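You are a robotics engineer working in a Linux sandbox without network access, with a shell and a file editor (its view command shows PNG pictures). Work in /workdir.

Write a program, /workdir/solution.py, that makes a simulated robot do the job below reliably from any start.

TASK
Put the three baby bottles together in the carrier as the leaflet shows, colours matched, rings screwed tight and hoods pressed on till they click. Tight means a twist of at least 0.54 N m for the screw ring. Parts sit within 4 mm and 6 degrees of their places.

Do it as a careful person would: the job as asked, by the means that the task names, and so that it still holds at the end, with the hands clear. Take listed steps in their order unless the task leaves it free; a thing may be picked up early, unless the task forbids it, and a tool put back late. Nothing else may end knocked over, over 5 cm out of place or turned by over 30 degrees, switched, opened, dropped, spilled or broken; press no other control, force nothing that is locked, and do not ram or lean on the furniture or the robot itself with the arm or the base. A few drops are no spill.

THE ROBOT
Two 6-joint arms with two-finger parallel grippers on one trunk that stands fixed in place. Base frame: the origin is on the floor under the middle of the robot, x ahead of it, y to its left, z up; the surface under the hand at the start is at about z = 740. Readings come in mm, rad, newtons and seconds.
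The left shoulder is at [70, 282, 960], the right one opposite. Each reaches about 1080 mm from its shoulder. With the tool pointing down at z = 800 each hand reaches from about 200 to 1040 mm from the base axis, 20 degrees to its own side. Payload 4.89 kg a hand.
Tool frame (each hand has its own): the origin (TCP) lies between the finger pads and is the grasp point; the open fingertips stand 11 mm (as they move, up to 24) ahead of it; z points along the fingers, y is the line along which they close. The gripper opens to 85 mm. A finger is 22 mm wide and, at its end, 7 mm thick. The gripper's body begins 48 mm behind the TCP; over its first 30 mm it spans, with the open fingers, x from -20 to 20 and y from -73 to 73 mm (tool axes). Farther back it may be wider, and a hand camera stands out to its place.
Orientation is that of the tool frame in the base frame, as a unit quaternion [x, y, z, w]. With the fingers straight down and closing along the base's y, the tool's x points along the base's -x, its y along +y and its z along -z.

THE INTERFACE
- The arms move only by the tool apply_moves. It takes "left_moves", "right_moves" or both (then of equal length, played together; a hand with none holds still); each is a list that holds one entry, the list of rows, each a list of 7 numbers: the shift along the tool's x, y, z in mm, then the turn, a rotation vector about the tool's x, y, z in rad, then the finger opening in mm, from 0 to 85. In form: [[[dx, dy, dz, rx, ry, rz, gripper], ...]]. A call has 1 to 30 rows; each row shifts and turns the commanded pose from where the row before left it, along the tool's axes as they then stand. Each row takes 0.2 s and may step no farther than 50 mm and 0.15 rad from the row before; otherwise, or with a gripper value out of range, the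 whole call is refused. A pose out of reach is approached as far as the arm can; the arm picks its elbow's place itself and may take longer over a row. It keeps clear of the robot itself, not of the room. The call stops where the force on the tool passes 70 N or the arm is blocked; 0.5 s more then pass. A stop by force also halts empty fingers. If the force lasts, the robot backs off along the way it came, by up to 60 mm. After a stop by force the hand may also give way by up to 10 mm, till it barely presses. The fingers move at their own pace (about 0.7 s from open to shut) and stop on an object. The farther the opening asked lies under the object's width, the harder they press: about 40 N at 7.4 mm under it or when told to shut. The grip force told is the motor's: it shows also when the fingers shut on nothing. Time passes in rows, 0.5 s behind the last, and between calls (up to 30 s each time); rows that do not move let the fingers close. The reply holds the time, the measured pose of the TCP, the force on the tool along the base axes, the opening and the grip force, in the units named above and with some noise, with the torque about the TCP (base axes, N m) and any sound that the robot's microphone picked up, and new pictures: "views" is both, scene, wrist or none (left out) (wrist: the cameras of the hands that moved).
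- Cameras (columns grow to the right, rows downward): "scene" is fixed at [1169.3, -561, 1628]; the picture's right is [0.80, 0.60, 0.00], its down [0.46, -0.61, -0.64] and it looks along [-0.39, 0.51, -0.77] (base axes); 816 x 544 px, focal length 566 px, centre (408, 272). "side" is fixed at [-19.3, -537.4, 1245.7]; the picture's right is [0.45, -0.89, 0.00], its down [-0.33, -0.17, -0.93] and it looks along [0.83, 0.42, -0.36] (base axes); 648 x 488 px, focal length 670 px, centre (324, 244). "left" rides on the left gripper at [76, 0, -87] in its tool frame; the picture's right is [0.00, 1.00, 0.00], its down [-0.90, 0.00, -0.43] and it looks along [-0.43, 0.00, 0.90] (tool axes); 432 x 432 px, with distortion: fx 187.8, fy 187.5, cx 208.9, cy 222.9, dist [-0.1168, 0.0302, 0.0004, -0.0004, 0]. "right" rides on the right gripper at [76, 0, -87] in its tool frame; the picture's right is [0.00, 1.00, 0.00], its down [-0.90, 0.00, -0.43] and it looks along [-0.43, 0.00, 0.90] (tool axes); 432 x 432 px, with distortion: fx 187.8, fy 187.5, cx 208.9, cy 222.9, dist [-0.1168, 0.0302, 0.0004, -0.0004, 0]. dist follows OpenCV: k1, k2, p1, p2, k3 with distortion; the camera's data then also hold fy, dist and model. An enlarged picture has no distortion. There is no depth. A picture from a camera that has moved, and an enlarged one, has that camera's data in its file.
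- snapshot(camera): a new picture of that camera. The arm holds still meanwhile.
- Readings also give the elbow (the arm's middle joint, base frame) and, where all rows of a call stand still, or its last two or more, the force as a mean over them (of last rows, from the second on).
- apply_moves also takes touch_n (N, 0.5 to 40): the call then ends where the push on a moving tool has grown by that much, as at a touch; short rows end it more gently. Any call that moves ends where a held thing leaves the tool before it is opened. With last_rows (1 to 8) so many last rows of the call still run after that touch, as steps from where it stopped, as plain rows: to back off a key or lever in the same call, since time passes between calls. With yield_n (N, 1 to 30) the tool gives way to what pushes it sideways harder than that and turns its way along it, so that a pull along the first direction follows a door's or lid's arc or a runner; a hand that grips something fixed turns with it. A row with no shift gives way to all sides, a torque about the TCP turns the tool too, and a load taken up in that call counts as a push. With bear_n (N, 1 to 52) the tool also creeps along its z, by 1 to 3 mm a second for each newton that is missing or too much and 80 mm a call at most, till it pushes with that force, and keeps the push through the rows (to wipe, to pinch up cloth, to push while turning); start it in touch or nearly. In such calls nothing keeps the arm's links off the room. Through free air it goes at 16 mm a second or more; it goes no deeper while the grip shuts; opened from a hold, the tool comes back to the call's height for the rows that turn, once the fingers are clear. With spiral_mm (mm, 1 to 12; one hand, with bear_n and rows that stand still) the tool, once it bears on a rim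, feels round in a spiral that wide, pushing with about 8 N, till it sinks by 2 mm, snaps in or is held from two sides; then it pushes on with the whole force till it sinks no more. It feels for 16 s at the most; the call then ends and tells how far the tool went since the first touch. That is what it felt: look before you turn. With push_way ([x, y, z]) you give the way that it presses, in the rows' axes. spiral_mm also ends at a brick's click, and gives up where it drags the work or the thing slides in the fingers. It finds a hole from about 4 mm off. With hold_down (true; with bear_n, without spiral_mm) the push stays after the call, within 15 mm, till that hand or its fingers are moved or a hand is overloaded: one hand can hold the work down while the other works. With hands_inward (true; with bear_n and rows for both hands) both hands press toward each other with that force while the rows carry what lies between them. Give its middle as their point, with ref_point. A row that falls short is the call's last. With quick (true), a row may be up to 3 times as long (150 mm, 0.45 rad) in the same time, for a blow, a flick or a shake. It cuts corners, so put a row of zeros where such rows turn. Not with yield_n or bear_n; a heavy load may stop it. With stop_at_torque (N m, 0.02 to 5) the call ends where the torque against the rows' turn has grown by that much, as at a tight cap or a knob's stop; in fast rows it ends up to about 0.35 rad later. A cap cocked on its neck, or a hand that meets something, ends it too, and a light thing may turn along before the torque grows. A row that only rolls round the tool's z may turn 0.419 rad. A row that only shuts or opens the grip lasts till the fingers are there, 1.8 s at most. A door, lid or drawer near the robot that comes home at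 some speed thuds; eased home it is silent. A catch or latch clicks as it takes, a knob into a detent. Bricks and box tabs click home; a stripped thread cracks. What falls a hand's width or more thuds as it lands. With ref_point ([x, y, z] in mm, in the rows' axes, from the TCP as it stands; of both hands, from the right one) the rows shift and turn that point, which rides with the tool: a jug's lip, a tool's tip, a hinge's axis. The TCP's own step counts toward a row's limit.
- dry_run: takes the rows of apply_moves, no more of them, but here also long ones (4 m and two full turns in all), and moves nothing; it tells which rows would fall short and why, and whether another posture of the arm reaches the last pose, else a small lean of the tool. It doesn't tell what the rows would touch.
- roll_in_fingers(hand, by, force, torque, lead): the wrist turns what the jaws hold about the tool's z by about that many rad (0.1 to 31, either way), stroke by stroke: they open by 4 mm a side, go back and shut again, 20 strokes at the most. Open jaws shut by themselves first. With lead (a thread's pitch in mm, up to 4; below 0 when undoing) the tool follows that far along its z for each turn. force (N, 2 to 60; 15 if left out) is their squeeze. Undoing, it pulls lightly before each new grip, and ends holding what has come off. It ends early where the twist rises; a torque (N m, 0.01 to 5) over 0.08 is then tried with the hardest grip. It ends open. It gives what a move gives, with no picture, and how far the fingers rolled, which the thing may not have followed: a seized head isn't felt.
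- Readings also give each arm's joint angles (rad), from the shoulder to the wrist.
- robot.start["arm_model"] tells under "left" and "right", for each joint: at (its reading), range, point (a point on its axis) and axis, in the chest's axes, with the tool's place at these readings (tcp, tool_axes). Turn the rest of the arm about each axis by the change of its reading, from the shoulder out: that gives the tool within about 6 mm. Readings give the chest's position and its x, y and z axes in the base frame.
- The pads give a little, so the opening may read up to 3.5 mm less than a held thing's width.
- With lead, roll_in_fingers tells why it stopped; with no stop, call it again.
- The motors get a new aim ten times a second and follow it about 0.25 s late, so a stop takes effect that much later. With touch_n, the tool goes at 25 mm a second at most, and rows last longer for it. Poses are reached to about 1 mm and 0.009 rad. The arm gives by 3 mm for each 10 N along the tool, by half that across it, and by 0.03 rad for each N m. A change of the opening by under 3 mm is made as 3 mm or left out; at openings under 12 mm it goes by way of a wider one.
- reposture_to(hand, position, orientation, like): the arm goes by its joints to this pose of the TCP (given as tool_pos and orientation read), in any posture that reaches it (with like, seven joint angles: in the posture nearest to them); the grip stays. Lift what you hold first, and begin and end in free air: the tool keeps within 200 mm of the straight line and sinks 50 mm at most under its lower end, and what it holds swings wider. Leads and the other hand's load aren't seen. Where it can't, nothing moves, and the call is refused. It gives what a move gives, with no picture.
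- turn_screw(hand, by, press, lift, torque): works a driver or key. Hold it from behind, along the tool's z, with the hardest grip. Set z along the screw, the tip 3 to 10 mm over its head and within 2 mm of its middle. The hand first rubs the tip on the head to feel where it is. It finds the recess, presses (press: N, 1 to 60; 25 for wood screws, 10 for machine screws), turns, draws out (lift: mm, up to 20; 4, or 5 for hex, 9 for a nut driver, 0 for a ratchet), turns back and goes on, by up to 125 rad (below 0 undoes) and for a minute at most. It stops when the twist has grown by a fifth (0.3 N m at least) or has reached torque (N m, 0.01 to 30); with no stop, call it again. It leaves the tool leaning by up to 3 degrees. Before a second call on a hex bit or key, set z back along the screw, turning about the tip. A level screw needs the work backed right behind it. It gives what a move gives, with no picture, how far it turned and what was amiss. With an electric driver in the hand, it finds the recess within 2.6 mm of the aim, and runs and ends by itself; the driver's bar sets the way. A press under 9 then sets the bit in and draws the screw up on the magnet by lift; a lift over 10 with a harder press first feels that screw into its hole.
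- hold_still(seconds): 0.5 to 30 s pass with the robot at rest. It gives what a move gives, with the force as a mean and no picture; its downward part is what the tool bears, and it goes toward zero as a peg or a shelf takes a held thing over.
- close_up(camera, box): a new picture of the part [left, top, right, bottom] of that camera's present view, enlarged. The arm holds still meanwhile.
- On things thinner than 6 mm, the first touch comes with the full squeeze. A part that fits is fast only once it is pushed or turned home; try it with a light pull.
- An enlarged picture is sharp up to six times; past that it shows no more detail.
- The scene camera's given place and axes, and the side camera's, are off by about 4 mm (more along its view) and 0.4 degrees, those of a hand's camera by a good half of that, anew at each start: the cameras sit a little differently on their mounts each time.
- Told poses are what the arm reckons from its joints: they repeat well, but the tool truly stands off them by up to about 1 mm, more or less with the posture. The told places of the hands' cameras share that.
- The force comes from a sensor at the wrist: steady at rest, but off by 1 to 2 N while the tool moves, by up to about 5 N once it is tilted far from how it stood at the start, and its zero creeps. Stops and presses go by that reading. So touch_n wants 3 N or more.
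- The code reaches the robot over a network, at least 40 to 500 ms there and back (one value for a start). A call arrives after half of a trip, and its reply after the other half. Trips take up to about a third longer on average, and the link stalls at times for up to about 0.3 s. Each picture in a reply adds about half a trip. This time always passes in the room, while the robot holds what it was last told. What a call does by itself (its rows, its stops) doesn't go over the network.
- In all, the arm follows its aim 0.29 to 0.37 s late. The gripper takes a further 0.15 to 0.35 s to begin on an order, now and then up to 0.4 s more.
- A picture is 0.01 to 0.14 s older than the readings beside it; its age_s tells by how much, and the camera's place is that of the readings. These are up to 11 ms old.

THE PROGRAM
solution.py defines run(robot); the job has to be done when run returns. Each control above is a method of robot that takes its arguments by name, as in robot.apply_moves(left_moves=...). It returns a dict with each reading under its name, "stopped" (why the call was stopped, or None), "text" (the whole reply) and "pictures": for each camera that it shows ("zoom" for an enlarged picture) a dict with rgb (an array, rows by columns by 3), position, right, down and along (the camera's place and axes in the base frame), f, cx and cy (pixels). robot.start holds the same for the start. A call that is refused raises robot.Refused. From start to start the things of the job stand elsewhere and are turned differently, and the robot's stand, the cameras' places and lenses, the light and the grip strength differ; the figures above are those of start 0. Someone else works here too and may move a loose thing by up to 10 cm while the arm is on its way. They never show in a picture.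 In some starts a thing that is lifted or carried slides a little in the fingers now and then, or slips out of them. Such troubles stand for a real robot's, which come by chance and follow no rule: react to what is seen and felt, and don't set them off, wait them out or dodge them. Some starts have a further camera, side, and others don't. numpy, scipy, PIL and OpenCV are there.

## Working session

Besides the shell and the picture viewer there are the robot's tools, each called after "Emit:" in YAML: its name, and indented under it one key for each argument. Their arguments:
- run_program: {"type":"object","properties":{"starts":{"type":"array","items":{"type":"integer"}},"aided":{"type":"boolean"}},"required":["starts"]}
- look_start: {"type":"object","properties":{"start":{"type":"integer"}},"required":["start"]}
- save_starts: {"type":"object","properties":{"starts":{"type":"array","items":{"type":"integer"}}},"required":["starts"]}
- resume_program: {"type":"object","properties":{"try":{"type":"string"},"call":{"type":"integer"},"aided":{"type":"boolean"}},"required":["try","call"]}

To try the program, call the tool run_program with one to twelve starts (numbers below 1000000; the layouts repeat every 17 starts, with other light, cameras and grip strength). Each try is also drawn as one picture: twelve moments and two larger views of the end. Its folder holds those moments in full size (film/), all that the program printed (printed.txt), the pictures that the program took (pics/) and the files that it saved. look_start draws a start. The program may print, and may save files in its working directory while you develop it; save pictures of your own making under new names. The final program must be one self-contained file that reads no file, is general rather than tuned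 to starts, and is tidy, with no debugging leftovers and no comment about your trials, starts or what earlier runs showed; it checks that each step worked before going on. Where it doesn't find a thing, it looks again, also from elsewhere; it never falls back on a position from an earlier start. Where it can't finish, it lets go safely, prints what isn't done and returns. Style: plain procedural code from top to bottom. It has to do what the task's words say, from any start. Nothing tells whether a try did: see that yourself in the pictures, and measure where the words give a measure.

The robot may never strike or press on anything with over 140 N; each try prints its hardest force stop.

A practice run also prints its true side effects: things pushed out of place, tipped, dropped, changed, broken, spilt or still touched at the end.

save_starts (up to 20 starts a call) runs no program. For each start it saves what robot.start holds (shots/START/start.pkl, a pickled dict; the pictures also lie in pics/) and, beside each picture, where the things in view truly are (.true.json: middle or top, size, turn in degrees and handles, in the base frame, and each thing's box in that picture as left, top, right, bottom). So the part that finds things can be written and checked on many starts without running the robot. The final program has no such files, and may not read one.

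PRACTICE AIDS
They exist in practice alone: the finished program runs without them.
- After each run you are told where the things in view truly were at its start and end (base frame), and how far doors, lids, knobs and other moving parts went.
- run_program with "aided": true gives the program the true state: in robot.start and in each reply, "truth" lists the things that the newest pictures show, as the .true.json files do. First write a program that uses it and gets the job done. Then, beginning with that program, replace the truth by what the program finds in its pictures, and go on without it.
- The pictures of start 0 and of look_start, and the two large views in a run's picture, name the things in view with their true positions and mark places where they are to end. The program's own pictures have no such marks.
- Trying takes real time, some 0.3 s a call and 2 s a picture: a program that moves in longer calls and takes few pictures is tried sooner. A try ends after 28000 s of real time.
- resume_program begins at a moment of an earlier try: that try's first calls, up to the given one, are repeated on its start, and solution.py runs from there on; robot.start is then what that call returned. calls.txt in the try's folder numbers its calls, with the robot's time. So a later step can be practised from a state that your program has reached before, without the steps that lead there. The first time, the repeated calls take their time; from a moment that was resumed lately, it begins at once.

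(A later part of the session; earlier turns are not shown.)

```bash
cd /workdir; wc -l src/*.py; cat src/a_head.py; cat src/c_move.py
```

```text
  102 src/a_head.py
  325 src/b_see.py
   95 src/c_move.py
  469 src/d_plan.py
  379 src/e_job.py
 1370 total
"""Put three baby bottles together in their carrier.

The left hand sets in the bottles, vents and teats; the right hand screws on the rings, while the
left one holds the bottle, and presses on the hoods.  Everything is found with the hand cameras.
Lengths are in mm, forces in N, and headings and tilts in degrees.
"""
import cv2
import numpy as np
from scipy.optimize import least_squares
from scipy.spatial.transform import Rotation

TABLE_Z = 740.0
TABLE_RGB = np.array([0.73, 1.0, 0.84])
UP = np.array([0.0, 0.0, 1.0])
COLOURS = ("pink", "yellow", "blue")
HANDLER = {"bottle": "left", "vent": "left", "teat": "left", "ring": "right", "hood": "right"}
OTHER = {"left": "right", "right": "left"}

# Lowest hue, highest hue and least saturation of each colour, after white balance.
HUES = {
    "pink": (310, 374, 0.13),
    "latex": (18, 62, 0.24),
    "yellow": (40, 75, 0.30),
    "green": (95, 134, 0.33),
    "table": (134, 178, 0.16),
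    "blue": (195, 235, 0.24),
}

# The coloured surface of each part as (height above its foot, radius).  Of the clear bottle only
# the band shows, of an upright vent only the head; the carrier's "radius" scales its rectangle.
PROFILES = {
    "bottle": [(56, 26.4), (69.5, 26.3)],
    "vent": [(67.5, 0), (67.5, 12.9), (70.5, 14.6), (74.3, 14.6), (74.3, 17.3), (77.5, 17.4), (77.5, 10.5),
             (86, 10.3), (87.2, 9.3), (87.2, 0)],
    "teat": [(0, 0), (0, 17.5), (2, 17.5), (2, 14.2), (14.5, 12.8), (19.5, 10.3), (25, 5), (31.8, 5.2),
             (33, 6), (37.3, 4.1), (37.3, 0)],
    "ring": [(0, 0), (0, 24.7), (13.3, 24.7), (13.3, 22), (19, 22), (20.4, 21), (20.4, 0)],
    "hood": [(0, 0), (0, 24.5), (18, 24.3), (34.7, 22.5), (45, 16.1), (45, 0)],
    "carrier": [(0, 0), (0, 1), (34, 1), (34, 0)],
}
PROFILES["lying vent"] = [(0, 0), (0, 4), (67.5, 4)] + PROFILES["vent"][1:]
CARRIER_HALF = np.array([135.0, 42.0])
WELL_PITCH = 90.0

# The room that each part takes up, as stacked discs (radius, top above its foot).
BULK = {
    "bottle": [(26.5, 78), (17.5, 100)],
    "vent": [(17.5, 78), (10.5, 88)],
    "teat": [(17.5, 3), (14, 20), (6, 39)],
    "ring": [(25, 21)],
    "hood": [(24.5, 46)],
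    "carrier": [(0, 34)],
    "rack": [(40, 66)],
}

# Height of each part's foot over the table: as it lies ready, and in the finished bottle.
READY = {"bottle": 0, "vent": 11, "teat": 0, "ring": 0, "hood": 0}
SEATED = {"bottle": 6, "vent": 31, "teat": 109, "ring": 94.5, "hood": 109}

# How far from upright each part comes to rest when it has fallen.
LEANS = {"bottle": [90], "vent": [80], "teat": [110], "ring": [90, 115, 180], "hood": [93, 180]}

# How each part is held.  The part's axis crosses the tool's axis at "depth", the fingertips reach
# "beyond" that and stay "above" its foot; the fingers go from "open" to "shut" and stop at "width".
GRIPS = {
    "bottle": dict(depth=15, beyond=8.6, above=82.6, open=58, shut=25, width=(31, 39), tilts=range(10, 41, 5)),
    "vent": dict(depth=15, beyond=8.6, above=70, open=46, shut=27, width=(31, 38), tilts=range(20, 56, 5)),
    "teat": dict(depth=16, beyond=8, above=4.2, open=44, shut=22.5, width=(19, 30), tilts=range(0, 41, 5)),
    "ring": dict(depth=13.4, beyond=8, above=4, open=62, shut=40, width=(45, 52), tilts=range(0, 26, 5)),
    "hood": dict(depth=16, beyond=7, above=17, open=64, shut=36, width=(39, 50), tilts=range(0, 36, 5)),
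    "body": dict(depth=8, beyond=13, above=38, open=68, shut=40, width=(47, 55), tilts=[58]),
}

SOFT_WIDTH = {"teat": 27.7, "hood": 47.3}  # unsqueezed, where the fingers take them
SLACK = {"bottle": 3, "vent": 9, "teat": 12, "ring": 12, "hood": 7}  # how far over its seat a part may come to bear

THREAD_PITCH = 4.0
TIGHT = 0.72  # N m, with some margin over the twist that counts as tight
WELL_REACH = {"left": 985.0, "right": 872.0}  # how far from its base each arm can work at a well
WRIST_MAX_Y = 420.0  # the wall on the left
NO_WAY = 1000.0  # the cost of a grip that has no room or is out of reach
CARRY_Z = TABLE_Z + 205
LOOK_Z = TABLE_Z + 225

# Places (x, y, heading, tilt) to look from.  The first three also serve to calibrate the camera.
VANTAGES = {
    "left": [(770, 220, 0, 0), (770, 220, -65, 0), (770, 220, 65, 0), (900, 220, 0, 25), (700, 20, -15, 15),
             (700, 300, 15, 15), (860, 80, -35, 20), (880, 360, 25, 25)],
    "right": [(790, -340, 0, 0), (790, -340, -65, 0), (790, -340, 65, 0), (700, -110, 10, 15), (890, -330, 0, 15),
              (700, -480, -10, 15), (860, -130, 35, 15), (860, -520, -20, 15)],
}
PARKED = {"left": np.array([660.0, 320.0, 1000.0]), "right": np.array([670.0, -400.0, 1000.0])}

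# A grid of cells over the table top.
CELL = 4.0
GRID = np.dstack(np.mgrid[560:1200:CELL, -680:560:CELL])

state = {}


class Trouble(Exception):
    """A step did not go as it should."""


# ---------------------------------------------------------------- moving

def call(name, **arguments):
    """Use a control of the robot and keep the newest value of every reading."""
    try:
        reply = getattr(state["robot"], name)(**arguments)
    except state["robot"].Refused as refusal:
        raise Trouble(f"the robot refused {name}: {refusal}") from refusal
    state["reply"] = {**state["reply"], **reply}
    state["heard"] += "".join(line for line in state["reply"]["text"].splitlines() if "heard" in line)
    return state["reply"]


def reading(hand, name):
    return state["reply"][hand + "_" + name]


def tool_pose(hand):
    return np.array(reading(hand, "tool_pos"), float), Rotation.from_quat(reading(hand, "orientation")).as_matrix()


def orientation(heading, tilt=0.0):
    """Fingers down and closing across the heading, then swung forward by the tilt."""
    return Rotation.from_euler("ZY", [heading, -tilt], degrees=True).as_matrix() @ np.diag([-1.0, 1.0, -1.0])


def play(hand, poses, **options):
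    """Step the hand through poses, one row each, from the first one on.  Returns why it stopped, or None."""
    rows = [[*(a.T @ (q - p)), *Rotation.from_matrix(a.T @ b).as_rotvec(), state["opening"][hand]]
            for (p, a), (q, b) in zip(poses, poses[1:])]
    for first in range(0, len(rows), 30):
        moves = {hand + "_moves": [np.array(rows[first:first + 30], float).tolist()]}
        stopped = call("apply_moves", **moves, **options)["stopped"]
        if stopped:
            return stopped
    return None


def leg(start, goal, pace=1.0):
    """The poses of a straight, eased way to a (position, orientation) goal."""
    shift, turn = goal[0] - start[0], Rotation.from_matrix(start[1].T @ goal[1]).as_rotvec()
    count = int(max(np.linalg.norm(shift) / 30, np.linalg.norm(turn) / 0.09) / pace) + 2
    shares = (1 - np.cos(np.linspace(0, np.pi, count + 1)[1:])) / 2
    return [(start[0] + share * shift, start[1] @ turn_matrix(share * turn)) for share in shares]


def travel(hand, *goals, pace=1.0):
    """Go through the goals, as many of them in one call as it takes."""
    poses = [tool_pose(hand)]
    for goal in goals:
        more = leg(poses[-1], goal, pace)
        if len(poses) > 1 and len(poses) + len(more) > 30:
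            stopped = play(hand, poses)
            if stopped:
                return stopped
            poses = poses[-1:]
        poses += more
    return play(hand, poses + poses[-1:])


def feel_down(hand, position, axes, step=5.0):
    """Line up over a pose and go down to it, or until something is touched.  Returns whether it was."""
    start = tool_pose(hand)
    heights = np.linspace(start[0][2], position[2], int(np.ceil(abs(start[0][2] - position[2]) / step)) + 1)
    down = [(np.append(position[:2], z), axes) for z in heights]
    return play(hand, [start] + leg(start, down[0], pace=0.2) + down[1:], touch_n=5.0) is not None


def bear_down(hand, force):
    """Options for a call in which the hand pushes straight down with a force."""
    return dict(bear_n=force, push_way=(tool_pose(hand)[1].T @ -UP).tolist())


def rise(hand, distance, opening=None):
    """Go straight up, after setting the fingers if an opening is given."""
    start = tool_pose(hand)
    state["opening"][hand] = opening or state["opening"][hand]
    play(hand, [start] * (3 if opening else 1) + leg(start, (start[0] + UP * distance, start[1])))


def twisted(start, centre, angle, step):
    """The poses of a clockwise turn about the upright line through centre that follows the thread."""
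    poses = []
    for turned in np.linspace(0, angle, int(np.ceil(abs(angle) / step)) + 1):
        turn = turn_matrix(-UP * turned)
        poses.append((centre + turn @ (start[0] - centre) - UP * THREAD_PITCH * turned / (2 * np.pi), turn @ start[1]))
    return poses


def set_fingers(hand, opening):
    state["opening"][hand] = opening
    play(hand, [tool_pose(hand)] * 3)
    return reading(hand, "finger_gap")
```

```bash
cd /workdir; cat src/b_see.py
```

```text
# ---------------------------------------------------------------- geometry

def unit(angle):
    """The level unit vector at this heading."""
    return np.array([np.cos(np.radians(angle)), np.sin(np.radians(angle)), 0.0])


def turn_matrix(rotation_vector):
    return Rotation.from_rotvec(rotation_vector).as_matrix()


def turn_onto(a, b):
    """The rotation vector of the shortest turn from one unit vector to another."""
    axis = np.cross(a, b)
    size = np.linalg.norm(axis)
    return axis * np.arctan2(size, a @ b) / max(size, 1e-9)


def hand_boxes(gap):
    """Corners of boxes that cover the gripper at this opening, in the tool frame."""
    tip, pad = np.interp(gap, [20, 35, 49, 70, 85], [24, 23.6, 21.4, 16.2, 11]), gap / 2
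    finger = [((-11, 11), (pad, pad + 8), (tip - 14, tip)),
              ((-11, 11), (pad, pad + 13), (tip - 44, tip - 14)),
              ((-18, 18), (pad - 4, pad + 28), (tip - 66, tip - 44)),
              ((-20, 20), (0, 70), (-85, -48))]
    boxes = finger + [(x, (-y[1], -y[0]), z) for x, y, z in finger]
    boxes += [((-38, 38), (-38, 38), (-240, -85)), ((-53, -30), (-16, 16), (-121, -83)),
              ((65, 98), (-13, 13), (-114, -82))]
    return np.array([[(x, y, z) for x in xs for y in ys for z in zs] for xs, ys, zs in boxes], float)


def surface_mesh(kind):
    """A grid of points on the part's coloured surface: rows up the profile, columns round it."""
    profile = np.array(PROFILES[kind], float)
    rows = [profile[0]]
    for a, b in zip(profile, profile[1:]):
        rows += list(np.linspace(a, b, int(abs(b[0] - a[0]) / 3.5) + 2)[1:])
    if kind == "carrier":
        corners = CARRIER_HALF * [[1, 1], [-1, 1], [-1, -1], [1, -1], [1, 1]]
        section = np.vstack([np.linspace(a, b, n, endpoint=False)
                             for a, b, n in zip(corners, corners[1:], (30, 14, 30, 14))])
    else:
        section = np.array([unit(a)[:2] for a in np.arange(0, 360, 7.5)])
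    section = np.vstack([section, section[:1]])
    return np.array([np.c_[section * r, np.full(len(section), z)] for z, r in rows])


MESHES = {kind: surface_mesh(kind) for kind in PROFILES}


def axes_of(pose):
    """A pose is the foot's place, a lean as a level rotation vector, and then a turn about the upright."""
    return turn_matrix(UP * pose[5]) @ turn_matrix([pose[3], pose[4], 0.0])


def placed(points, pose):
    """Points of a part in the base frame."""
    return points @ axes_of(pose).T + pose[:3]


def upright(x, y, z, heading=0.0):
    return np.array([x, y, z, 0.0, 0.0, np.radians(heading)])


def lean_of(pose):
    return np.degrees(np.arccos(np.clip(axes_of(pose)[2, 2], -1, 1)))


def has_fallen(pose):
    return lean_of(pose) > 25


def shape_of(kind, pose):
    return "lying vent" if kind == "vent" and has_fallen(pose) else kind


def middle_of(kind, pose):
    """The middle of a part's coloured surface."""
    profile = PROFILES[shape_of(kind, pose)]
    return placed(UP * (profile[0][0] + profile[-1][0]) / 2, pose)


def resting(kind, spot, lean=0.0, heading=0.0):
    """The pose of a part that rests with its middle over a spot and leans toward a heading."""
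    angle = np.radians(lean)
    lowest = min(z * np.cos(angle) - r * np.sin(angle) for z, r in PROFILES[kind] + [(0, 4)])
    pose = np.array([0.0, 0.0, spot[2] - lowest, 0.0, angle, np.radians(heading)])
    pose[:2] = spot[:2] - middle_of(kind, pose)[:2]
    return pose


def doubt_for(kind, pose, shift):
    """How far each number of a pose may be off: a part that stands on the table can only have shifted."""
    if lean_of(pose) < 0.1 and pose[2] == TABLE_Z + READY[kind]:
        return shift, shift, 0, 0, 0, 0
    return shift, shift, 3, 0.07, 0.07, shift / 60


# ---------------------------------------------------------------- pictures

def project(view, points):
    """Pixels of points in the base frame."""
    seen = (points - view["position"]) @ view["axes"]
    x, y = np.moveaxis(seen[..., :2] / np.maximum(seen[..., 2:], 5.0), -1, 0)
    k1, k2, p1, p2, k3 = view["dist"]
    r2 = np.minimum(x * x + y * y, 4.0)
    gain = 1 + r2 * (k1 + r2 * (k2 + r2 * k3))
    x, y = (x * gain + 2 * p1 * x * y + p2 * (r2 + 2 * x * x),
            y * gain + 2 * p2 * x * y + p1 * (r2 + 2 * y * y))
    return np.stack([x, y], -1) * view["focal"] + view["centre"]


def point_at_height(view, pixel, z):
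    """Where the ray through a pixel meets the level z."""
    plain = (np.array(pixel, float) - view["centre"]) / view["focal"]
    plain = cv2.undistortPoints(plain.reshape(1, 1, 2), np.eye(3), view["dist"]).ravel()
    ray = view["axes"] @ np.append(plain, 1.0)
    return view["position"] + ray * (z - view["position"][2]) / min(ray[2], -1e-3)


def sample(image, pixels, outside=0.0):
    """Values of an image at pixels of any array shape."""
    flat = np.clip(pixels, -1e4, 1e4).reshape(-1, pixels.shape[-2], 2).astype(np.float32)
    values = cv2.remap(image.astype(np.float32), flat, None, cv2.INTER_LINEAR, borderValue=outside)
    return values.reshape(pixels.shape[:-1] + image.shape[2:])


def fill_hull(mask, pixels):
    hull = cv2.convexHull(np.clip(pixels, -2e3, 2e3).reshape(-1, 2).astype(np.float32))
    cv2.fillConvexPoly(mask, np.round(hull * 8).astype(np.int32), 1, shift=3)


def remounted(view, mount):
    """The view with its camera shifted and turned on the hand by the six numbers of mount."""
    tool = view["tool"][1]
    return dict(view, position=view["told"][0] + tool @ mount[:3],
                axes=turn_matrix(tool @ mount[3:]) @ view["told"][1])


def make_view(hand, picture, tool, gap):
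    """A picture with its corrected camera, balanced colours and the part that the hand hides."""
    rgb = cv2.GaussianBlur(picture["rgb"].astype(np.float32) / 255, (0, 0), 0.6)
    if hand not in state["gains"]:
        hsv = cv2.cvtColor(rgb, cv2.COLOR_RGB2HSV)
        table = rgb[(abs(hsv[..., 0] - 150) < 25) & (hsv[..., 1] > 0.17) & (hsv[..., 2] > 0.12)]
        state["gains"][hand] = TABLE_RGB / np.median(table / table[:, 1:2], axis=0)
    rgb = (rgb * state["gains"][hand]).astype(np.float32)
    view = {"rgb": rgb, "hsv": cv2.cvtColor(rgb, cv2.COLOR_RGB2HSV),
            "told": (np.array(picture["position"], float),
                     np.array([picture["right"], picture["down"], picture["along"]], float).T),
            "focal": np.array([picture["f"], picture.get("fy", picture["f"])], float),
            "centre": np.array([picture["cx"], picture["cy"]], float),
            "dist": np.array(picture.get("dist", np.zeros(5)), float),
            "tool": tool, "masks": {}}
    view = remounted(view, state["mount"][hand])
    view["hidden"] = np.zeros(rgb.shape[:2], np.uint8)
    for box in hand_boxes(gap)[:9]:
        box = box + 1.5 * np.sign(box - box.mean(axis=0))
        fill_hull(view["hidden"], project(view, box @ tool[1].T + tool[0]))
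    return view


def colour_mask(view, colour):
    """How much each pixel has the colour, from 0 to 1."""
    if colour not in view["masks"]:
        hue, saturation, value = np.moveaxis(view["hsv"], -1, 0)
        if colour == "white":
            mask = (saturation < 0.13) & (value > 0.25)
        else:
            low, high, least = HUES[colour]
            mask = ((hue - low) % 360 < high - low) & (saturation > least) & (value > 0.07)
        view["masks"][colour] = cv2.GaussianBlur(mask.astype(np.float32), (0, 0), 0.8)
    return view["masks"][colour]


def outline(view, kind, pose):
    """The part's points on its outline in the picture, their outward normals, and its mask."""
    mesh = MESHES[shape_of(kind, pose)]
    grid = project(view, placed(mesh, pose))
    quads = np.stack([grid[:-1, :-1], grid[:-1, 1:], grid[1:, 1:], grid[1:, :-1]], axis=2)
    a, b = quads[:, :, 2] - quads[:, :, 0], quads[:, :, 3] - quads[:, :, 1]
    facing = a[..., 0] * b[..., 1] < a[..., 1] * b[..., 0]
    mask = np.zeros(view["hidden"].shape, np.uint8)
    for quad in np.round(np.clip(quads[facing], -2e3, 2e3) * 8).astype(np.int32):
        cv2.fillConvexPoly(mask, quad, 1, shift=3)
    stacked = np.pad(facing, ((1, 1), (0, 0)))
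    corners = [mesh[:-1, :-1], mesh[:-1, 1:], mesh[1:, 1:], mesh[1:, :-1]]
    neighbours = [stacked[:-2], np.roll(facing, -1, 1), stacked[2:], np.roll(facing, 1, 1)]
    points, sides = [], []
    for k, neighbour in enumerate(neighbours):
        rim = facing & ~neighbour
        points.append((corners[k] + corners[(k + 1) % 4])[rim] / 2)
        sides.append((quads[:, :, (k + 1) % 4] - quads[:, :, k])[rim])
    points, sides = np.vstack(points), np.vstack(sides)
    length = np.linalg.norm(sides, axis=1)
    normals = sides[:, ::-1] * [-1, 1] / np.maximum(length, 1e-6)[:, None]
    if len(points) == 0:
        return points, normals, mask
    beyond = project(view, placed(points, pose)) + 2.0 * normals
    outer = (length > 0.2) & (sample(mask, beyond) < 0.5)
    return points[outer], normals[outer], mask


def find_edges(view, thing, pose, span):
    """For each outline point in sight, the nearest edge of the thing's colour within span mm."""
    points, normals, mask = outline(view, thing["kind"], pose)
    if len(points) < 8:
        return None
    world = placed(points, pose)
    pixels = project(view, world)
    scale = ((world - view["position"]) @ view["axes"][:, 2]) / view["focal"][0]
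    steps = np.linspace(-1, 1, 41) * np.clip(span / np.median(scale), 2.0, 80.0)
    lines = pixels[:, None] + steps[:, None] * normals[:, None]
    colour = sample(colour_mask(view, thing["colour"]), lines) - 0.5
    hidden = sample(view["hidden"], lines, outside=1.0) > 0.1
    falls = (colour[:, :-1] > 0) & (colour[:, 1:] <= 0) & ~hidden[:, :-1] & ~hidden[:, 1:]
    where = steps[:-1] + np.diff(steps) * colour[:, :-1] / np.maximum(-np.diff(colour), 1e-6)
    where = np.where(falls, where, np.inf)
    offset = np.take_along_axis(where, abs(where).argmin(axis=1)[:, None], 1)[:, 0]
    found = np.isfinite(offset)
    if np.count_nonzero(found) < 8:
        return None
    normals, pixels = normals[found], pixels[found] + offset[found, None] * normals[found]
    fine = np.linspace(-1, 1, 13) * np.clip(0.9 / np.median(scale), 1.5, 4.0)
    slope = np.diff(sample(view["rgb"], pixels[:, None] + fine[:, None] * normals[:, None]), axis=1)
    weight = np.sum(slope ** 2, axis=2) ** 1.5 + 1e-12
    pixels = pixels + normals * (weight @ (fine[1:] + fine[:-1]) / 2 / weight.sum(axis=1))[:, None]
    return {"points": points[found], "normals": normals, "scale": scale[found], "pixels": pixels,
            "in_sight": np.count_nonzero(~hidden[:, 20]), "all": len(points), "mask": mask}


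def edge_misfit(view, edges, pose):
    """How far the outline lies from the edges that were found, in mm."""
    apart = project(view, placed(edges["points"], pose)) - edges["pixels"]
    return np.sum(apart * edges["normals"], axis=1) * edges["scale"]


def softened(misfit, width):
    """Residuals for least squares in which a few far ones count little."""
    return np.sign(misfit) * np.sqrt(np.log1p((misfit / width) ** 2))


def fit_pose(view, thing, guess, doubt, spans=(12, 6, 3, 1.5)):
    """Fit the thing's outline to the picture; doubt tells how far each number of the pose may be off,
    or lists the likely changes of the pose.

    Returns the pose and the share of the outline in sight that lies on an edge.
    """
    doubt = np.array(doubt, float)
    basis = doubt.T if doubt.ndim == 2 else np.diag(doubt)[:, doubt > 0]
    change = np.zeros(basis.shape[1])
    for span in spans:
        edges = find_edges(view, thing, guess + basis @ change, span)
        if edges is None:
            return guess, 0.0
        change = least_squares(
            lambda c: np.append(softened(edge_misfit(view, edges, guess + basis @ c), span / 3), c),
            change, method="lm", xtol=1e-3, ftol=1e-3).x
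    pose = guess + basis @ change
    close = abs(edge_misfit(view, edges, pose)) < np.maximum(0.9, 1.1 * edges["scale"])
    support = np.count_nonzero(close) / max(edges["in_sight"], 0.4 * edges["all"])
    inside = (edges["mask"] > 0) & (view["hidden"] == 0)
    filled = colour_mask(view, thing["colour"])[inside].mean() if inside.any() else 0.0
    return pose, support * min(1.0, filled / 0.6)


def patches(view, colour, height, least):
    """The middle pixels of the nearby patches of a colour, of at least this many mm2 if they are at this height."""
    mask = (colour_mask(view, colour) > 0.5) & (view["hidden"] == 0)
    _, _, stats, centres = cv2.connectedComponentsWithStats(mask.astype(np.uint8))
    found = []
    for area, centre in zip(stats[1:, cv2.CC_STAT_AREA], centres[1:]):
        sight = point_at_height(view, centre, height) - view["position"]
        size = area * (sight @ view["axes"][:, 2] / view["focal"][0]) ** 2
        if least < size < 9000 and np.linalg.norm(sight) < 400:
            found.append(centre)
    return found


def fit_patch(view, thing, pixel, floor, lean=0.0, heading=0.0):
    """Fit the thing, resting on a floor with this lean, to the patch at a pixel.  Returns pose and support."""
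    kind = thing["kind"]
    pose = resting(kind, UP * floor, lean, heading)
    middle, axis = middle_of(kind, pose), axes_of(pose)[:, 2]
    spot = point_at_height(view, pixel, middle[2])
    if kind == "bottle":
        inward = np.cross(np.cross(axis, spot - view["position"]), axis)
        inward *= 19 / np.linalg.norm(inward)
        spot = point_at_height(view, pixel, middle[2] - inward[2]) + inward
    pose[:2] += (spot - middle)[:2]
    return fit_pose(view, thing, pose, doubt_for(kind, pose, 25), (18, 12, 6, 3, 1.5) if lean else (12, 6, 3, 1.5))


def body_missing(view, kind, pose):
    """The share of bare table where a bottle's clear body would be; it tells the foot's end from the neck's."""
    body = placed(np.linspace(5, 22, 6)[:, None] * UP, pose)
    return sample(colour_mask(view, "table"), project(view, body)).mean() if kind == "bottle" else 0.0


def ground_map(view, mask, z, outside=0.0):
    """A mask of the picture laid onto the table's grid at height z."""
    points = np.dstack([GRID, np.full(GRID.shape[:2], z)])
    values = sample(np.where(view["hidden"] > 0, outside, mask), project(view, points), outside)
    return np.where((points - view["position"]) @ view["axes"][:, 2] > 50, values, outside)


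def in_carrier_frame(points, pose):
    return (points[..., :2] - pose[:2]) @ axes_of(pose)[:2, :2]


def detect_carrier(view):
    """The carrier in a picture, as (support, pose): a white oblong with table round it."""
    white = ground_map(view, colour_mask(view, "white") - 0.5, TABLE_Z + 30).astype(np.float32)
    patch = np.dstack(np.mgrid[-45:46, -45:46]) * CELL
    best = []
    for heading in range(-175, 0, 5):
        excess = np.max(abs(in_carrier_frame(patch, upright(0, 0, 0, heading))) - CARRIER_HALF, axis=-1)
        inside, around = excess < 0, (excess > 8) & (excess < 24)
        score = cv2.filter2D(white, -1, (inside / inside.sum() - around / around.sum()).astype(np.float32))
        best.append((score.max(), upright(*GRID.reshape(-1, 2)[score.argmax()], TABLE_Z, heading)))
    guess = max(best, key=lambda item: item[0])[1]
    return fit_pose(view, {"kind": "carrier", "colour": "white"}, guess, (30, 30, 0, 0, 0, 0.3),
                    (20, 12, 6, 3, 2))[::-1]
```

```bash
cd /workdir; cat src/d_plan.py
```

```text
# ---------------------------------------------------------------- reach and clearance

def arm_base(hand):
    return np.array(state["robot"].start["arm_model"][hand]["point"][0]) + state["reply"]["chest position"]


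def outward(hand, position):
    """The heading from the arm's base to a place."""
    out = position[:3] - arm_base(hand)
    return np.degrees(np.arctan2(out[1], out[0]))


def posture(hand, position, axes):
    """With the tool at this pose: how much reach is left, how far the wrist is rolled, and where its joints are."""
    base, wrist = arm_base(hand), position - 242 * axes[:, 2]
    aside = np.degrees(np.arcsin(min(1.0, 134 / np.linalg.norm((wrist - base)[:2]))))
    normal = unit(outward(hand, wrist) + (aside if hand == "left" else -aside) + 90)
    link = np.cross(axes[:, 2], normal)
    knee = wrist - 100 * link / np.linalg.norm(link)
    forearm_end = knee - normal * ((knee - base) @ normal)
    spare = min(817 - np.linalg.norm(forearm_end - base), WRIST_MAX_Y - wrist[1])
    return spare, np.degrees(np.arctan2(-link @ axes[:, 1], -link @ axes[:, 0])), np.array([wrist, knee, forearm_end])


def hand_points(gap):
    """Points all through the hand, in the tool frame."""
    points = []
    for box in hand_boxes(gap):
        spans = [np.linspace(a, b, int((b - a) / (14 if b - a < 75 else 26)) + 2)
                 for a, b in zip(box.min(axis=0), box.max(axis=0))]
        points.append(np.stack(np.meshgrid(*spans), -1).reshape(-1, 3))
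    return np.vstack(points)


def arm_points(hand, points, position, axes):
    """The hand's points and the undersides of the wrist's joints, with the tool at this pose."""
    underside = np.array([45 * unit(angle) - 45 * UP for angle in range(0, 360, 45)] + [-60 * UP])
    joints = posture(hand, position, axes)[2]
    return np.vstack([points @ axes.T + position, (joints[:, None] + underside).reshape(-1, 3)])


def side_distance(points, kind, pose):
    """Level distance of points from a part's foot, or from the carrier's rectangle."""
    if kind == "carrier":
        return np.linalg.norm(np.maximum(abs(in_carrier_frame(points, pose)) - CARRIER_HALF, 0), axis=-1)
    return np.linalg.norm(points[..., :2] - pose[:2], axis=-1)


def columns(kind, pose):
    """Upright cylinders (place, radius, top) that cover a thing."""
    if lean_of(pose) < 8:
        return [(pose, radius, pose[2] + top) for radius, top in BULK[kind]]
    lean, found = np.radians(lean_of(pose)), []
    for height in np.linspace(10, BULK[kind][-1][1] - 10, 4):
        radius, place = next(r for r, top in BULK[kind] if top > height - 8), placed(UP * height, pose)
        found.append((place, radius + 2, place[2] + radius * np.sin(lean) + 10 * abs(np.cos(lean))))
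    return found


def obstacles(apart_from=None):
    return [(thing["kind"], *column) for thing in state["things"]
            if thing["pose"] is not None and thing is not apart_from
            for column in columns(thing["kind"], thing["pose"])]


def gaps_to(found, points):
    """For each obstacle: how far the points are beside it, and how far above it."""
    beside = [side_distance(points, kind, place) - radius for kind, place, radius, _ in found]
    above = [points[..., 2] - top for _, _, _, top in found]
    return np.reshape(beside, (-1, *points.shape[:-1])), np.reshape(above, (-1, *points.shape[:-1]))


def clearances(found, points):
    """How far the points stay from each obstacle, and from the table."""
    return np.append(np.maximum(*gaps_to(found, points)).min(axis=1), points[:, 2].min() - TABLE_Z)


def grip_pose(grip, pose, heading, tilt):
    """The tool's pose when it holds a part that has this pose; heading and tilt count in the part's frame."""
    axes, angle = axes_of(pose) @ orientation(heading, tilt), np.radians(tilt)
    point = placed(UP * (grip["above"] + grip["beyond"] * np.cos(angle) + 11 * abs(np.sin(angle))), pose)
    fingertips = point[2] - abs(axes[2]) @ [11, grip["open"] / 2 + 8, grip["beyond"]]
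    return point - grip["depth"] * axes[:, 2] + UP * np.clip(TABLE_Z + 3.5 - fingertips, 0, 6), axes


def best_heading(hand, grip, pose, tilt, thing, headings=None):
    """(cost, heading) of the roomiest way to hold a thing when it has this pose."""
    if headings is None:
        headings = np.arange(-180, 180, 6) if has_fallen(pose) else outward(hand, pose) + np.arange(-90, 91, 6)
    points, found, options = hand_points(grip["open"]), obstacles(thing), [(2 * NO_WAY, 0.0)]
    for heading in headings:
        position, axes = grip_pose(grip, pose, heading, tilt)
        slant = np.degrees(np.arccos(np.clip(-axes[2, 2], -1, 1)))
        if slant > 66 or abs(axes[2, 1]) > 0.45:
            continue
        spare, roll, _ = posture(hand, np.append(position[:2], max(position[2], CARRY_Z)), axes)
        clear = clearances(found, arm_points(hand, points, position, axes))
        cost = 0.3 * np.sum(np.maximum(0, 14 - clear) ** 2) + 0.03 * max(0, 40 - spare) ** 2
        cost += 0.1 * abs(roll) + 0.3 * slant + 60 * abs(axes[2, 1])
        cost += 60 * sum(np.trace(axes.T @ failed) > 2.8 for failed in thing["failed"])
        options.append((min(cost, NO_WAY / 4) + NO_WAY * (spare < 6 or abs(roll) > 160 or clear.min() < 1.5), heading))
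    return min(options)


def plan_grip(hand, thing, goal):
    """(cost, heading, tilt) for taking a thing so that it can be set down in the goal's pose."""
    grip, options = GRIPS[thing["kind"]], []
    if has_fallen(goal):
        tilts = (135, -135) if lean_of(thing["pose"]) > 140 else (90, -90)
    else:
        tilts = range(30, 56, 5) if has_fallen(thing["pose"]) else grip["tilts"]
    for tilt in tilts:
        cost, heading = best_heading(hand, grip, thing["pose"], tilt, thing)
        options.append((cost + best_heading(hand, grip, goal, tilt, thing)[0], heading, tilt))
    return min(options)


def held_pose(hand):
    """The pose of what the hand holds."""
    (position, axes), (foot, axis) = tool_pose(hand), state["held"][hand]["in_hand"]
    return np.append(position + axes @ foot, turn_onto(UP, axes @ axis))


def note_in_hand(hand, thing, pose):
    position, axes = tool_pose(hand)
    thing["in_hand"] = axes.T @ (pose[:3] - position), axes.T @ axes_of(pose)[:, 2]
    thing["pose"], state["held"][hand] = None, thing


def safe_height(hand, position, axes):
    """How high the tool must be for the hand and its load to pass over everything on the way to a pose."""
    origin, first = tool_pose(hand)
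    points, thing = hand_points(state["opening"][hand]), state["held"][hand]
    if thing:
        radius, length = BULK[thing["kind"]][0][0], BULK[thing["kind"]][-1][1]
        hull = np.array([radius * unit(angle) + UP * z for angle in range(0, 360, 45) for z in (0, length / 2, length)])
        points = np.vstack([points, (placed(hull, held_pose(hand)) - origin) @ first])
    turn, found, height = Rotation.from_matrix(first.T @ axes).as_rotvec(), obstacles(), 0.0
    for share in np.linspace(0, 1, int(np.linalg.norm(position - origin) / 20 + np.linalg.norm(turn) * 6) + 2):
        spot = np.append(origin[:2] + share * (position - origin)[:2], TABLE_Z)
        cloud = arm_points(hand, points, spot, first @ turn_matrix(share * turn))
        beside, above = gaps_to(found, cloud)
        height = max(height, TABLE_Z + 11 - np.min(above[beside < 18], initial=cloud[:, 2].min() - TABLE_Z - 9))
    return height


def move_over(hand, position, axes):
    """Go to a pose by a way that leads over everything and does not roll the wrist past its stop."""
    origin, first = tool_pose(hand)
    rolls = posture(hand, origin, first)[1], posture(hand, position, axes)[1]
    if abs(rolls[1] - rolls[0]) > 165:
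        halfway = np.append((origin + position)[:2] / 2, max(origin[2], position[2], CARRY_Z))
        move_over(hand, halfway, orientation(outward(hand, halfway) + np.mean(rolls)))
        origin, first = tool_pose(hand)
    height = safe_height(hand, position, axes)
    goals = [(np.append(origin[:2], height), first)] if height > origin[2] + 2 else []
    goals += [(np.append(position[:2], height), axes)] if height > position[2] + 2 else []
    stopped = travel(hand, *goals, (position, axes), pace=0.8 if state["held"][hand] else 1.0)
    if stopped and state["held"][hand] and "left the tool" in stopped:
        lose_load(hand)
    if stopped:
        raise Trouble(f"the {hand} hand was stopped on its way")
    if np.linalg.norm(tool_pose(hand)[0] - position) > 6:
        raise Trouble(f"the {hand} hand fell short of its goal")


def park(hand):
    if np.linalg.norm(tool_pose(hand)[0] - PARKED[hand]) > 10:
        move_over(hand, PARKED[hand], orientation(0))


# ---------------------------------------------------------------- finding things

def things(kind, colour=None):
    return [thing for thing in state["things"] if thing["kind"] == kind and colour in (None, thing["colour"])]


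def name_of(thing):
    return f"{thing['colour']} {thing['kind']}"


def loose_parts():
    """The parts that are neither built in nor held."""
    return [thing for thing in state["things"] if thing["kind"] in HANDLER and not thing["seat"]
            and all(thing is not load for load in state["held"].values())]


def lose(thing, near):
    """Note that a part has to be looked for, and that it may be any way up."""
    thing["pose"], thing["lost_at"] = None, near[:3].copy()


def lose_load(hand):
    thing = state["held"][hand]
    lose(thing, held_pose(hand))
    state["held"][hand] = None
    rise(hand, 10, GRIPS[thing["kind"]]["open"])
    raise Trouble(f"the {name_of(thing)} slipped out of the fingers")


def wide_view(hand):
    picture = call("snapshot", camera=hand)["pictures"][hand]
    state["wide"][hand] = make_view(hand, picture, tool_pose(hand), reading(hand, "finger_gap"))
    return state["wide"][hand]


def close_view(hand, kind, pose):
    """An enlarged picture of the place where a part has this pose."""
    wide, tool = state["wide"][hand], tool_pose(hand)
    carried = tool[1] @ wide["tool"][1].T
    now = dict(wide, position=tool[0] + carried @ (wide["position"] - wide["tool"][0]), axes=carried @ wide["axes"])
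    radius = 58.0 if shape_of(kind, pose) == "lying vent" else 42.0
    pixels = project(now, middle_of(kind, pose) + radius * np.vstack([now["axes"].T, -now["axes"].T]))
    size = np.array(wide["hidden"].shape[::-1])
    centre, half = np.clip(pixels.mean(axis=0), 0, size), max(np.ptp(pixels, axis=0).max() / 2, 16)
    box = np.clip([centre - half, centre + half], 0, size).astype(int).ravel().tolist()
    picture = call("close_up", camera=hand, box=box)["pictures"]["zoom"]
    return make_view(hand, picture, tool, reading(hand, "finger_gap"))


def without(view, parts):
    """The view with the patches that these (kind, pose) parts cover left out of account."""
    hidden = view["hidden"].copy()
    for kind, pose in parts:
        if pose is not None and (middle_of(kind, pose) - view["position"]) @ view["axes"][:, 2] > 50:
            hidden |= cv2.dilate(outline(view, kind, pose)[2], np.ones((7, 7), np.uint8))
    return dict(view, hidden=hidden)


def look_alikes(thing):
    """(kind, pose) of the other parts that have this one's colour."""
    return [(other["kind"], other["pose"]) for other in state["things"]
            if other is not thing and other["colour"] == thing["colour"] and other["kind"] in HANDLER]


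def view_of(hand, thing, pose):
    """A close view of a thing, without other things that are in the hand or have its colour."""
    load = state["held"][hand]
    in_hand = [(load["kind"], held_pose(hand))] if load and load is not thing else []
    return without(close_view(hand, thing["kind"], pose), in_hand + look_alikes(thing))


def look_at(hand, thing, pose, doubt):
    """Fit a thing near a pose in a new close view.  Returns its pose and the support for it."""
    return fit_pose(view_of(hand, thing, pose), thing, pose, doubt)


def grip_view(hand, thing, pose):
    """A close view of the part between the fingers, in which a soft part's outline is squeezed as the part is."""
    view, across, kind = view_of(hand, thing, pose), tool_pose(hand)[1][:, 1], thing["kind"]
    squeeze = np.clip(1 - reading(hand, "finger_gap") / SOFT_WIDTH[kind], 0, 0.3) if kind in SOFT_WIDTH else 0.0
    return dict(view, axes=(np.eye(3) - squeeze * np.outer(across, across)) @ view["axes"])


def looks_hollow(view, kind, pose):
    """Whether the middle of the part's top is dark, as a ring's is and a hood's is not."""
    value = view["hsv"][..., 2]
    top = np.array([6 * unit(angle) + UP * PROFILES[kind][-1][0] for angle in range(0, 360, 40)])
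    bright = np.percentile(value[outline(view, kind, pose)[2] > 0], 80)
    return np.median(sample(value, project(view, placed(top, pose)))) < 0.58 * bright


def is_gone(view, thing):
    """Whether bare table shows where a part is thought to be."""
    sight = middle_of(thing["kind"], thing["pose"]) - view["position"]
    if sight @ view["axes"][:, 2] < 0.7 * np.linalg.norm(sight) or np.linalg.norm(sight) > 400:
        return False
    inside = outline(view, thing["kind"], thing["pose"])[2] > 0
    return np.sum(colour_mask(view, "table")[inside & (view["hidden"] == 0)]) > 0.6 * np.sum(inside) > 10


def note_standing(hand, view, group, recheck):
    """Note where like parts stand ready in a wide picture.  Returns the close views that it took of them."""
    kind, sightings = group[0]["kind"], []
    floor = TABLE_Z + READY[kind]

    def unlikeness(thing, pose):
        if thing["pose"] is None:
            return 30.0
        return min(np.linalg.norm(thing["pose"][:2] - pose[:2]), 31.0 if thing["colour"] in COLOURS else np.inf)

    for pixel in patches(view, group[0]["colour"], middle_of(kind, upright(0, 0, floor))[2], 100):
        pose, support = fit_patch(view, group[0], pixel, floor)
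        thing = min(group, key=lambda t: unlikeness(t, pose))
        if support < 0.45 or not (0 if recheck else 8) <= unlikeness(thing, pose) <= 31:
            continue
        close = close_view(hand, kind, pose)
        fitted, support = fit_pose(close, thing, pose, (15, 15, 2 * recheck, 0, 0, 0))
        if support > 0.75 and (kind not in ("ring", "hood") or looks_hollow(close, kind, fitted) == (kind == "ring")):
            thing["pose"] = upright(*fitted[:2], floor)
            sightings.append((thing, close, find_edges(close, thing, fitted, 1.5), fitted))
    return sightings


def ways_to_rest(view, kind, pixel):
    """The (floor, lean, heading) in which a lost part could make the patch at this pixel."""
    carrier = things("carrier")[0]["pose"]

    def over_carrier(height):
        spot = point_at_height(view, pixel, TABLE_Z + height)
        return carrier is not None and side_distance(spot, "carrier", carrier) < 15

    top = BULK["carrier"][0][1]
    fallen = [(lean, heading) for lean in LEANS[kind] for heading in range(0, 360, 30 if lean < 180 else 360)]
    ways = [(READY[kind], 0, 0)] + [(0, *way) for way in fallen]
    if over_carrier(top + 25):
        ways += [(top, 0, 0)] + [(top, *way) for way in fallen]
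    if over_carrier(SEATED[kind] + middle_of(kind, np.zeros(6))[2]):
        ways += [(SEATED[kind] + 3, 0, 0)]
    return [(TABLE_Z + floor, lean, heading) for floor, lean, heading in ways]


def note_lost(hand, view, thing):
    """Look for a lost part, any way up, among the patches of its colour that no other part accounts for."""
    kind, view, found = thing["kind"], without(view, look_alikes(thing)), []
    for pixel in patches(view, thing["colour"], TABLE_Z + 30, 250):
        fits = [fit_patch(view, thing, pixel, *way) for way in ways_to_rest(view, kind, pixel)]
        fits = [(pose, support) for pose, support in fits if body_missing(view, kind, pose) < 0.5]
        fits = fits[:1] + sorted(fits[1:], key=lambda fit: -fit[1])[:5]
        if not fits or max(support for _, support in fits) < 0.45:
            continue
        close = view_of(hand, thing, max(fits, key=lambda fit: fit[1])[0])
        for pose, _ in fits:
            doubt = doubt_for(kind, pose, 8)
            pose, support = fit_pose(close, thing, pose, doubt)
            found.append((support - 0.04 * (doubt[2] > 0), pose))
    support, pose = max(found, key=lambda fit: fit[0], default=(0.0, None))
    if support > 0.7:
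        thing["pose"], thing["lost_at"] = pose, None


def take_stock(hand, recheck=False):
    """Bring the places of the loose parts and of the bare table up to date, from a wide picture.

    Returns the close views that it took of standing parts; with recheck, also of known ones.
    """
    view, groups, odd = wide_view(hand), {}, [thing for thing in state["things"] if thing["seat"]]
    state["bare"] |= ground_map(view, colour_mask(view, "table"), TABLE_Z) > 0.5
    for thing in loose_parts():
        if thing["pose"] is not None and is_gone(view, thing):
            lose(thing, thing["pose"])
        if thing["pose"] is not None and doubt_for(thing["kind"], thing["pose"], 1)[2]:
            odd.append(thing)
        elif thing["lost_at"] is None:
            groups.setdefault(name_of(thing), []).append(thing)
    plain = without(view, [(thing["kind"], thing["pose"]) for thing in odd])
    sightings = [seen for group in groups.values() for seen in note_standing(hand, plain, group, recheck)]
    for thing in loose_parts():
        if thing["lost_at"] is not None:
            note_lost(hand, view, thing)
    return sightings


def calibrate(hand):
    """Work out how the camera sits on the hand, from the same parts seen at three headings."""
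    sightings = []
    for x, y, heading, tilt in VANTAGES[hand][:3]:
        move_over(hand, np.array([x, y, LOOK_Z - 20]), orientation(heading, tilt))
        sightings += take_stock(hand, recheck=True)
    sightings = [(thing, view, edges) for thing, view, edges, pose in sightings if edges and thing["kind"] != "vent"
                 and thing["pose"] is not None and np.linalg.norm(pose[:2] - thing["pose"][:2]) < 15]
    seen = list({id(thing): thing for thing, _, _ in sightings}.values())
    if len(sightings) < len(seen) + 3:
        raise Trouble(f"the {hand} camera sees too little to be calibrated")
    doubt = np.repeat([2.5, 0.004], 3)

    def poses(numbers):
        return {id(t): t["pose"] + upright(*shift, 0) for t, shift in zip(seen, numbers[6:].reshape(-1, 2))}

    def residuals(numbers):
        now = poses(numbers)
        misfit = [edge_misfit(remounted(view, numbers[:6] * doubt), edges, now[id(thing)])
                  for thing, view, edges in sightings]
        return np.append(softened(np.concatenate(misfit), 0.6), numbers[:6])

    best = least_squares(residuals, np.zeros(6 + 2 * len(seen)), method="lm").x
    state["mount"][hand], fitted = best[:6] * doubt, poses(best)
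    for thing in seen:
        thing["pose"] = fitted[id(thing)]


def look_around(hand, wanted):
    """Look from one vantage after another, the most promising first, while wanted() lists things."""
    vantages = list(VANTAGES[hand])
    while vantages and wanted():
        near = next((t["lost_at"] for t in wanted() if t["lost_at"] is not None), tool_pose(hand)[0])
        x, y, heading, tilt = vantage = min(vantages, key=lambda v: np.hypot(v[0] - near[0], v[1] - near[1]))
        vantages.remove(vantage)
        move_over(hand, np.array([x, y, LOOK_Z]), orientation(heading, tilt))
        take_stock(hand)


def account_for(thing):
    """Find this part, and all others that have gone astray, with the one camera and then with the other."""
    def wanted():
        return [t for t in loose_parts() if t["pose"] is None and (t is thing or not t["given_up"])]

    first = HANDLER[thing["kind"]]
    for hand in (first, OTHER[first]):
        if wanted():
            park(OTHER[hand])
            look_around(hand, wanted)
    for other in wanted():
        other["given_up"] = True
    if thing["pose"] is None:
        raise Trouble(f"the {name_of(thing)} cannot be found")


def note_carrier(pose):
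    """Give the carrier a new pose, and with it everything that stands in it."""
    carrier = things("carrier")[0]
    for thing in state["things"]:
        if thing["seat"]:
            thing["pose"][:2] = placed(np.append(in_carrier_frame(thing["pose"], carrier["pose"]), 0), pose)[:2]
    carrier["pose"] = pose


def read_tags(view, pose):
    """Note which well has which colour, if all three tags on the carrier's front can be read."""
    wells = {}
    for along in (-WELL_PITCH, 0.0, WELL_PITCH):
        patch = np.array([(along + dx, -CARRIER_HALF[1], 17 + dz) for dx in (-10, 0, 10) for dz in (-3, 0, 3)])
        for colour in COLOURS:
            if sample(colour_mask(view, colour), project(view, placed(patch, pose))).mean() > 0.5:
                wells[colour] = along
    if len(set(wells.values())) == 3:
        state["wells"] = wells


def find_carrier(hand):
    """Find the carrier and its tags, looking from its front."""
    side = 1 if hand == "left" else -1
    for x, y, heading in ((680, -70, 0), (650, 0, -20), (740, -140, -10), (780, -70, -30), (620, -70, 0)):
        move_over(hand, np.array([x, y, LOOK_Z]), orientation(heading * side, 15))
        support, pose = detect_carrier(wide_view(hand))
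        if support > 0.55:
            note_carrier(pose)
            if not state["wells"]:
                read_tags(state["wide"][hand], pose)
        if not state["held"][hand]:
            take_stock(hand)
        if support > 0.55 and state["wells"]:
            return
    raise Trouble("the carrier or its colour tags cannot be seen")


def refit_carrier(hand):
    """Measure the carrier from where the hand is; if it is not where it stood, look for it."""
    carrier = things("carrier")[0]
    pose, support = fit_pose(wide_view(hand), carrier, carrier["pose"], (15, 15, 0, 0, 0, 0.1), (12, 6, 3, 2))
    if support < 0.5:
        find_carrier(hand)
        raise Trouble("the carrier was not where it had stood")
    note_carrier(pose)


def refit_bottle(hand, colour):
    """Measure a bottle that stands in the carrier; if it is not where it stood, look for the carrier."""
    bottle = things("bottle", colour)[0]
    pose, support = look_at(hand, bottle, bottle["pose"], (15, 15, 0, 0, 0, 0))
    if support < 0.55:
        find_carrier(hand)
        raise Trouble(f"the {colour} bottle was not where it had stood")
    shift = pose[:2] - bottle["pose"][:2]
    for thing in state["things"]:
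        if thing["seat"] == colour:
            thing["pose"][:2] += shift
```

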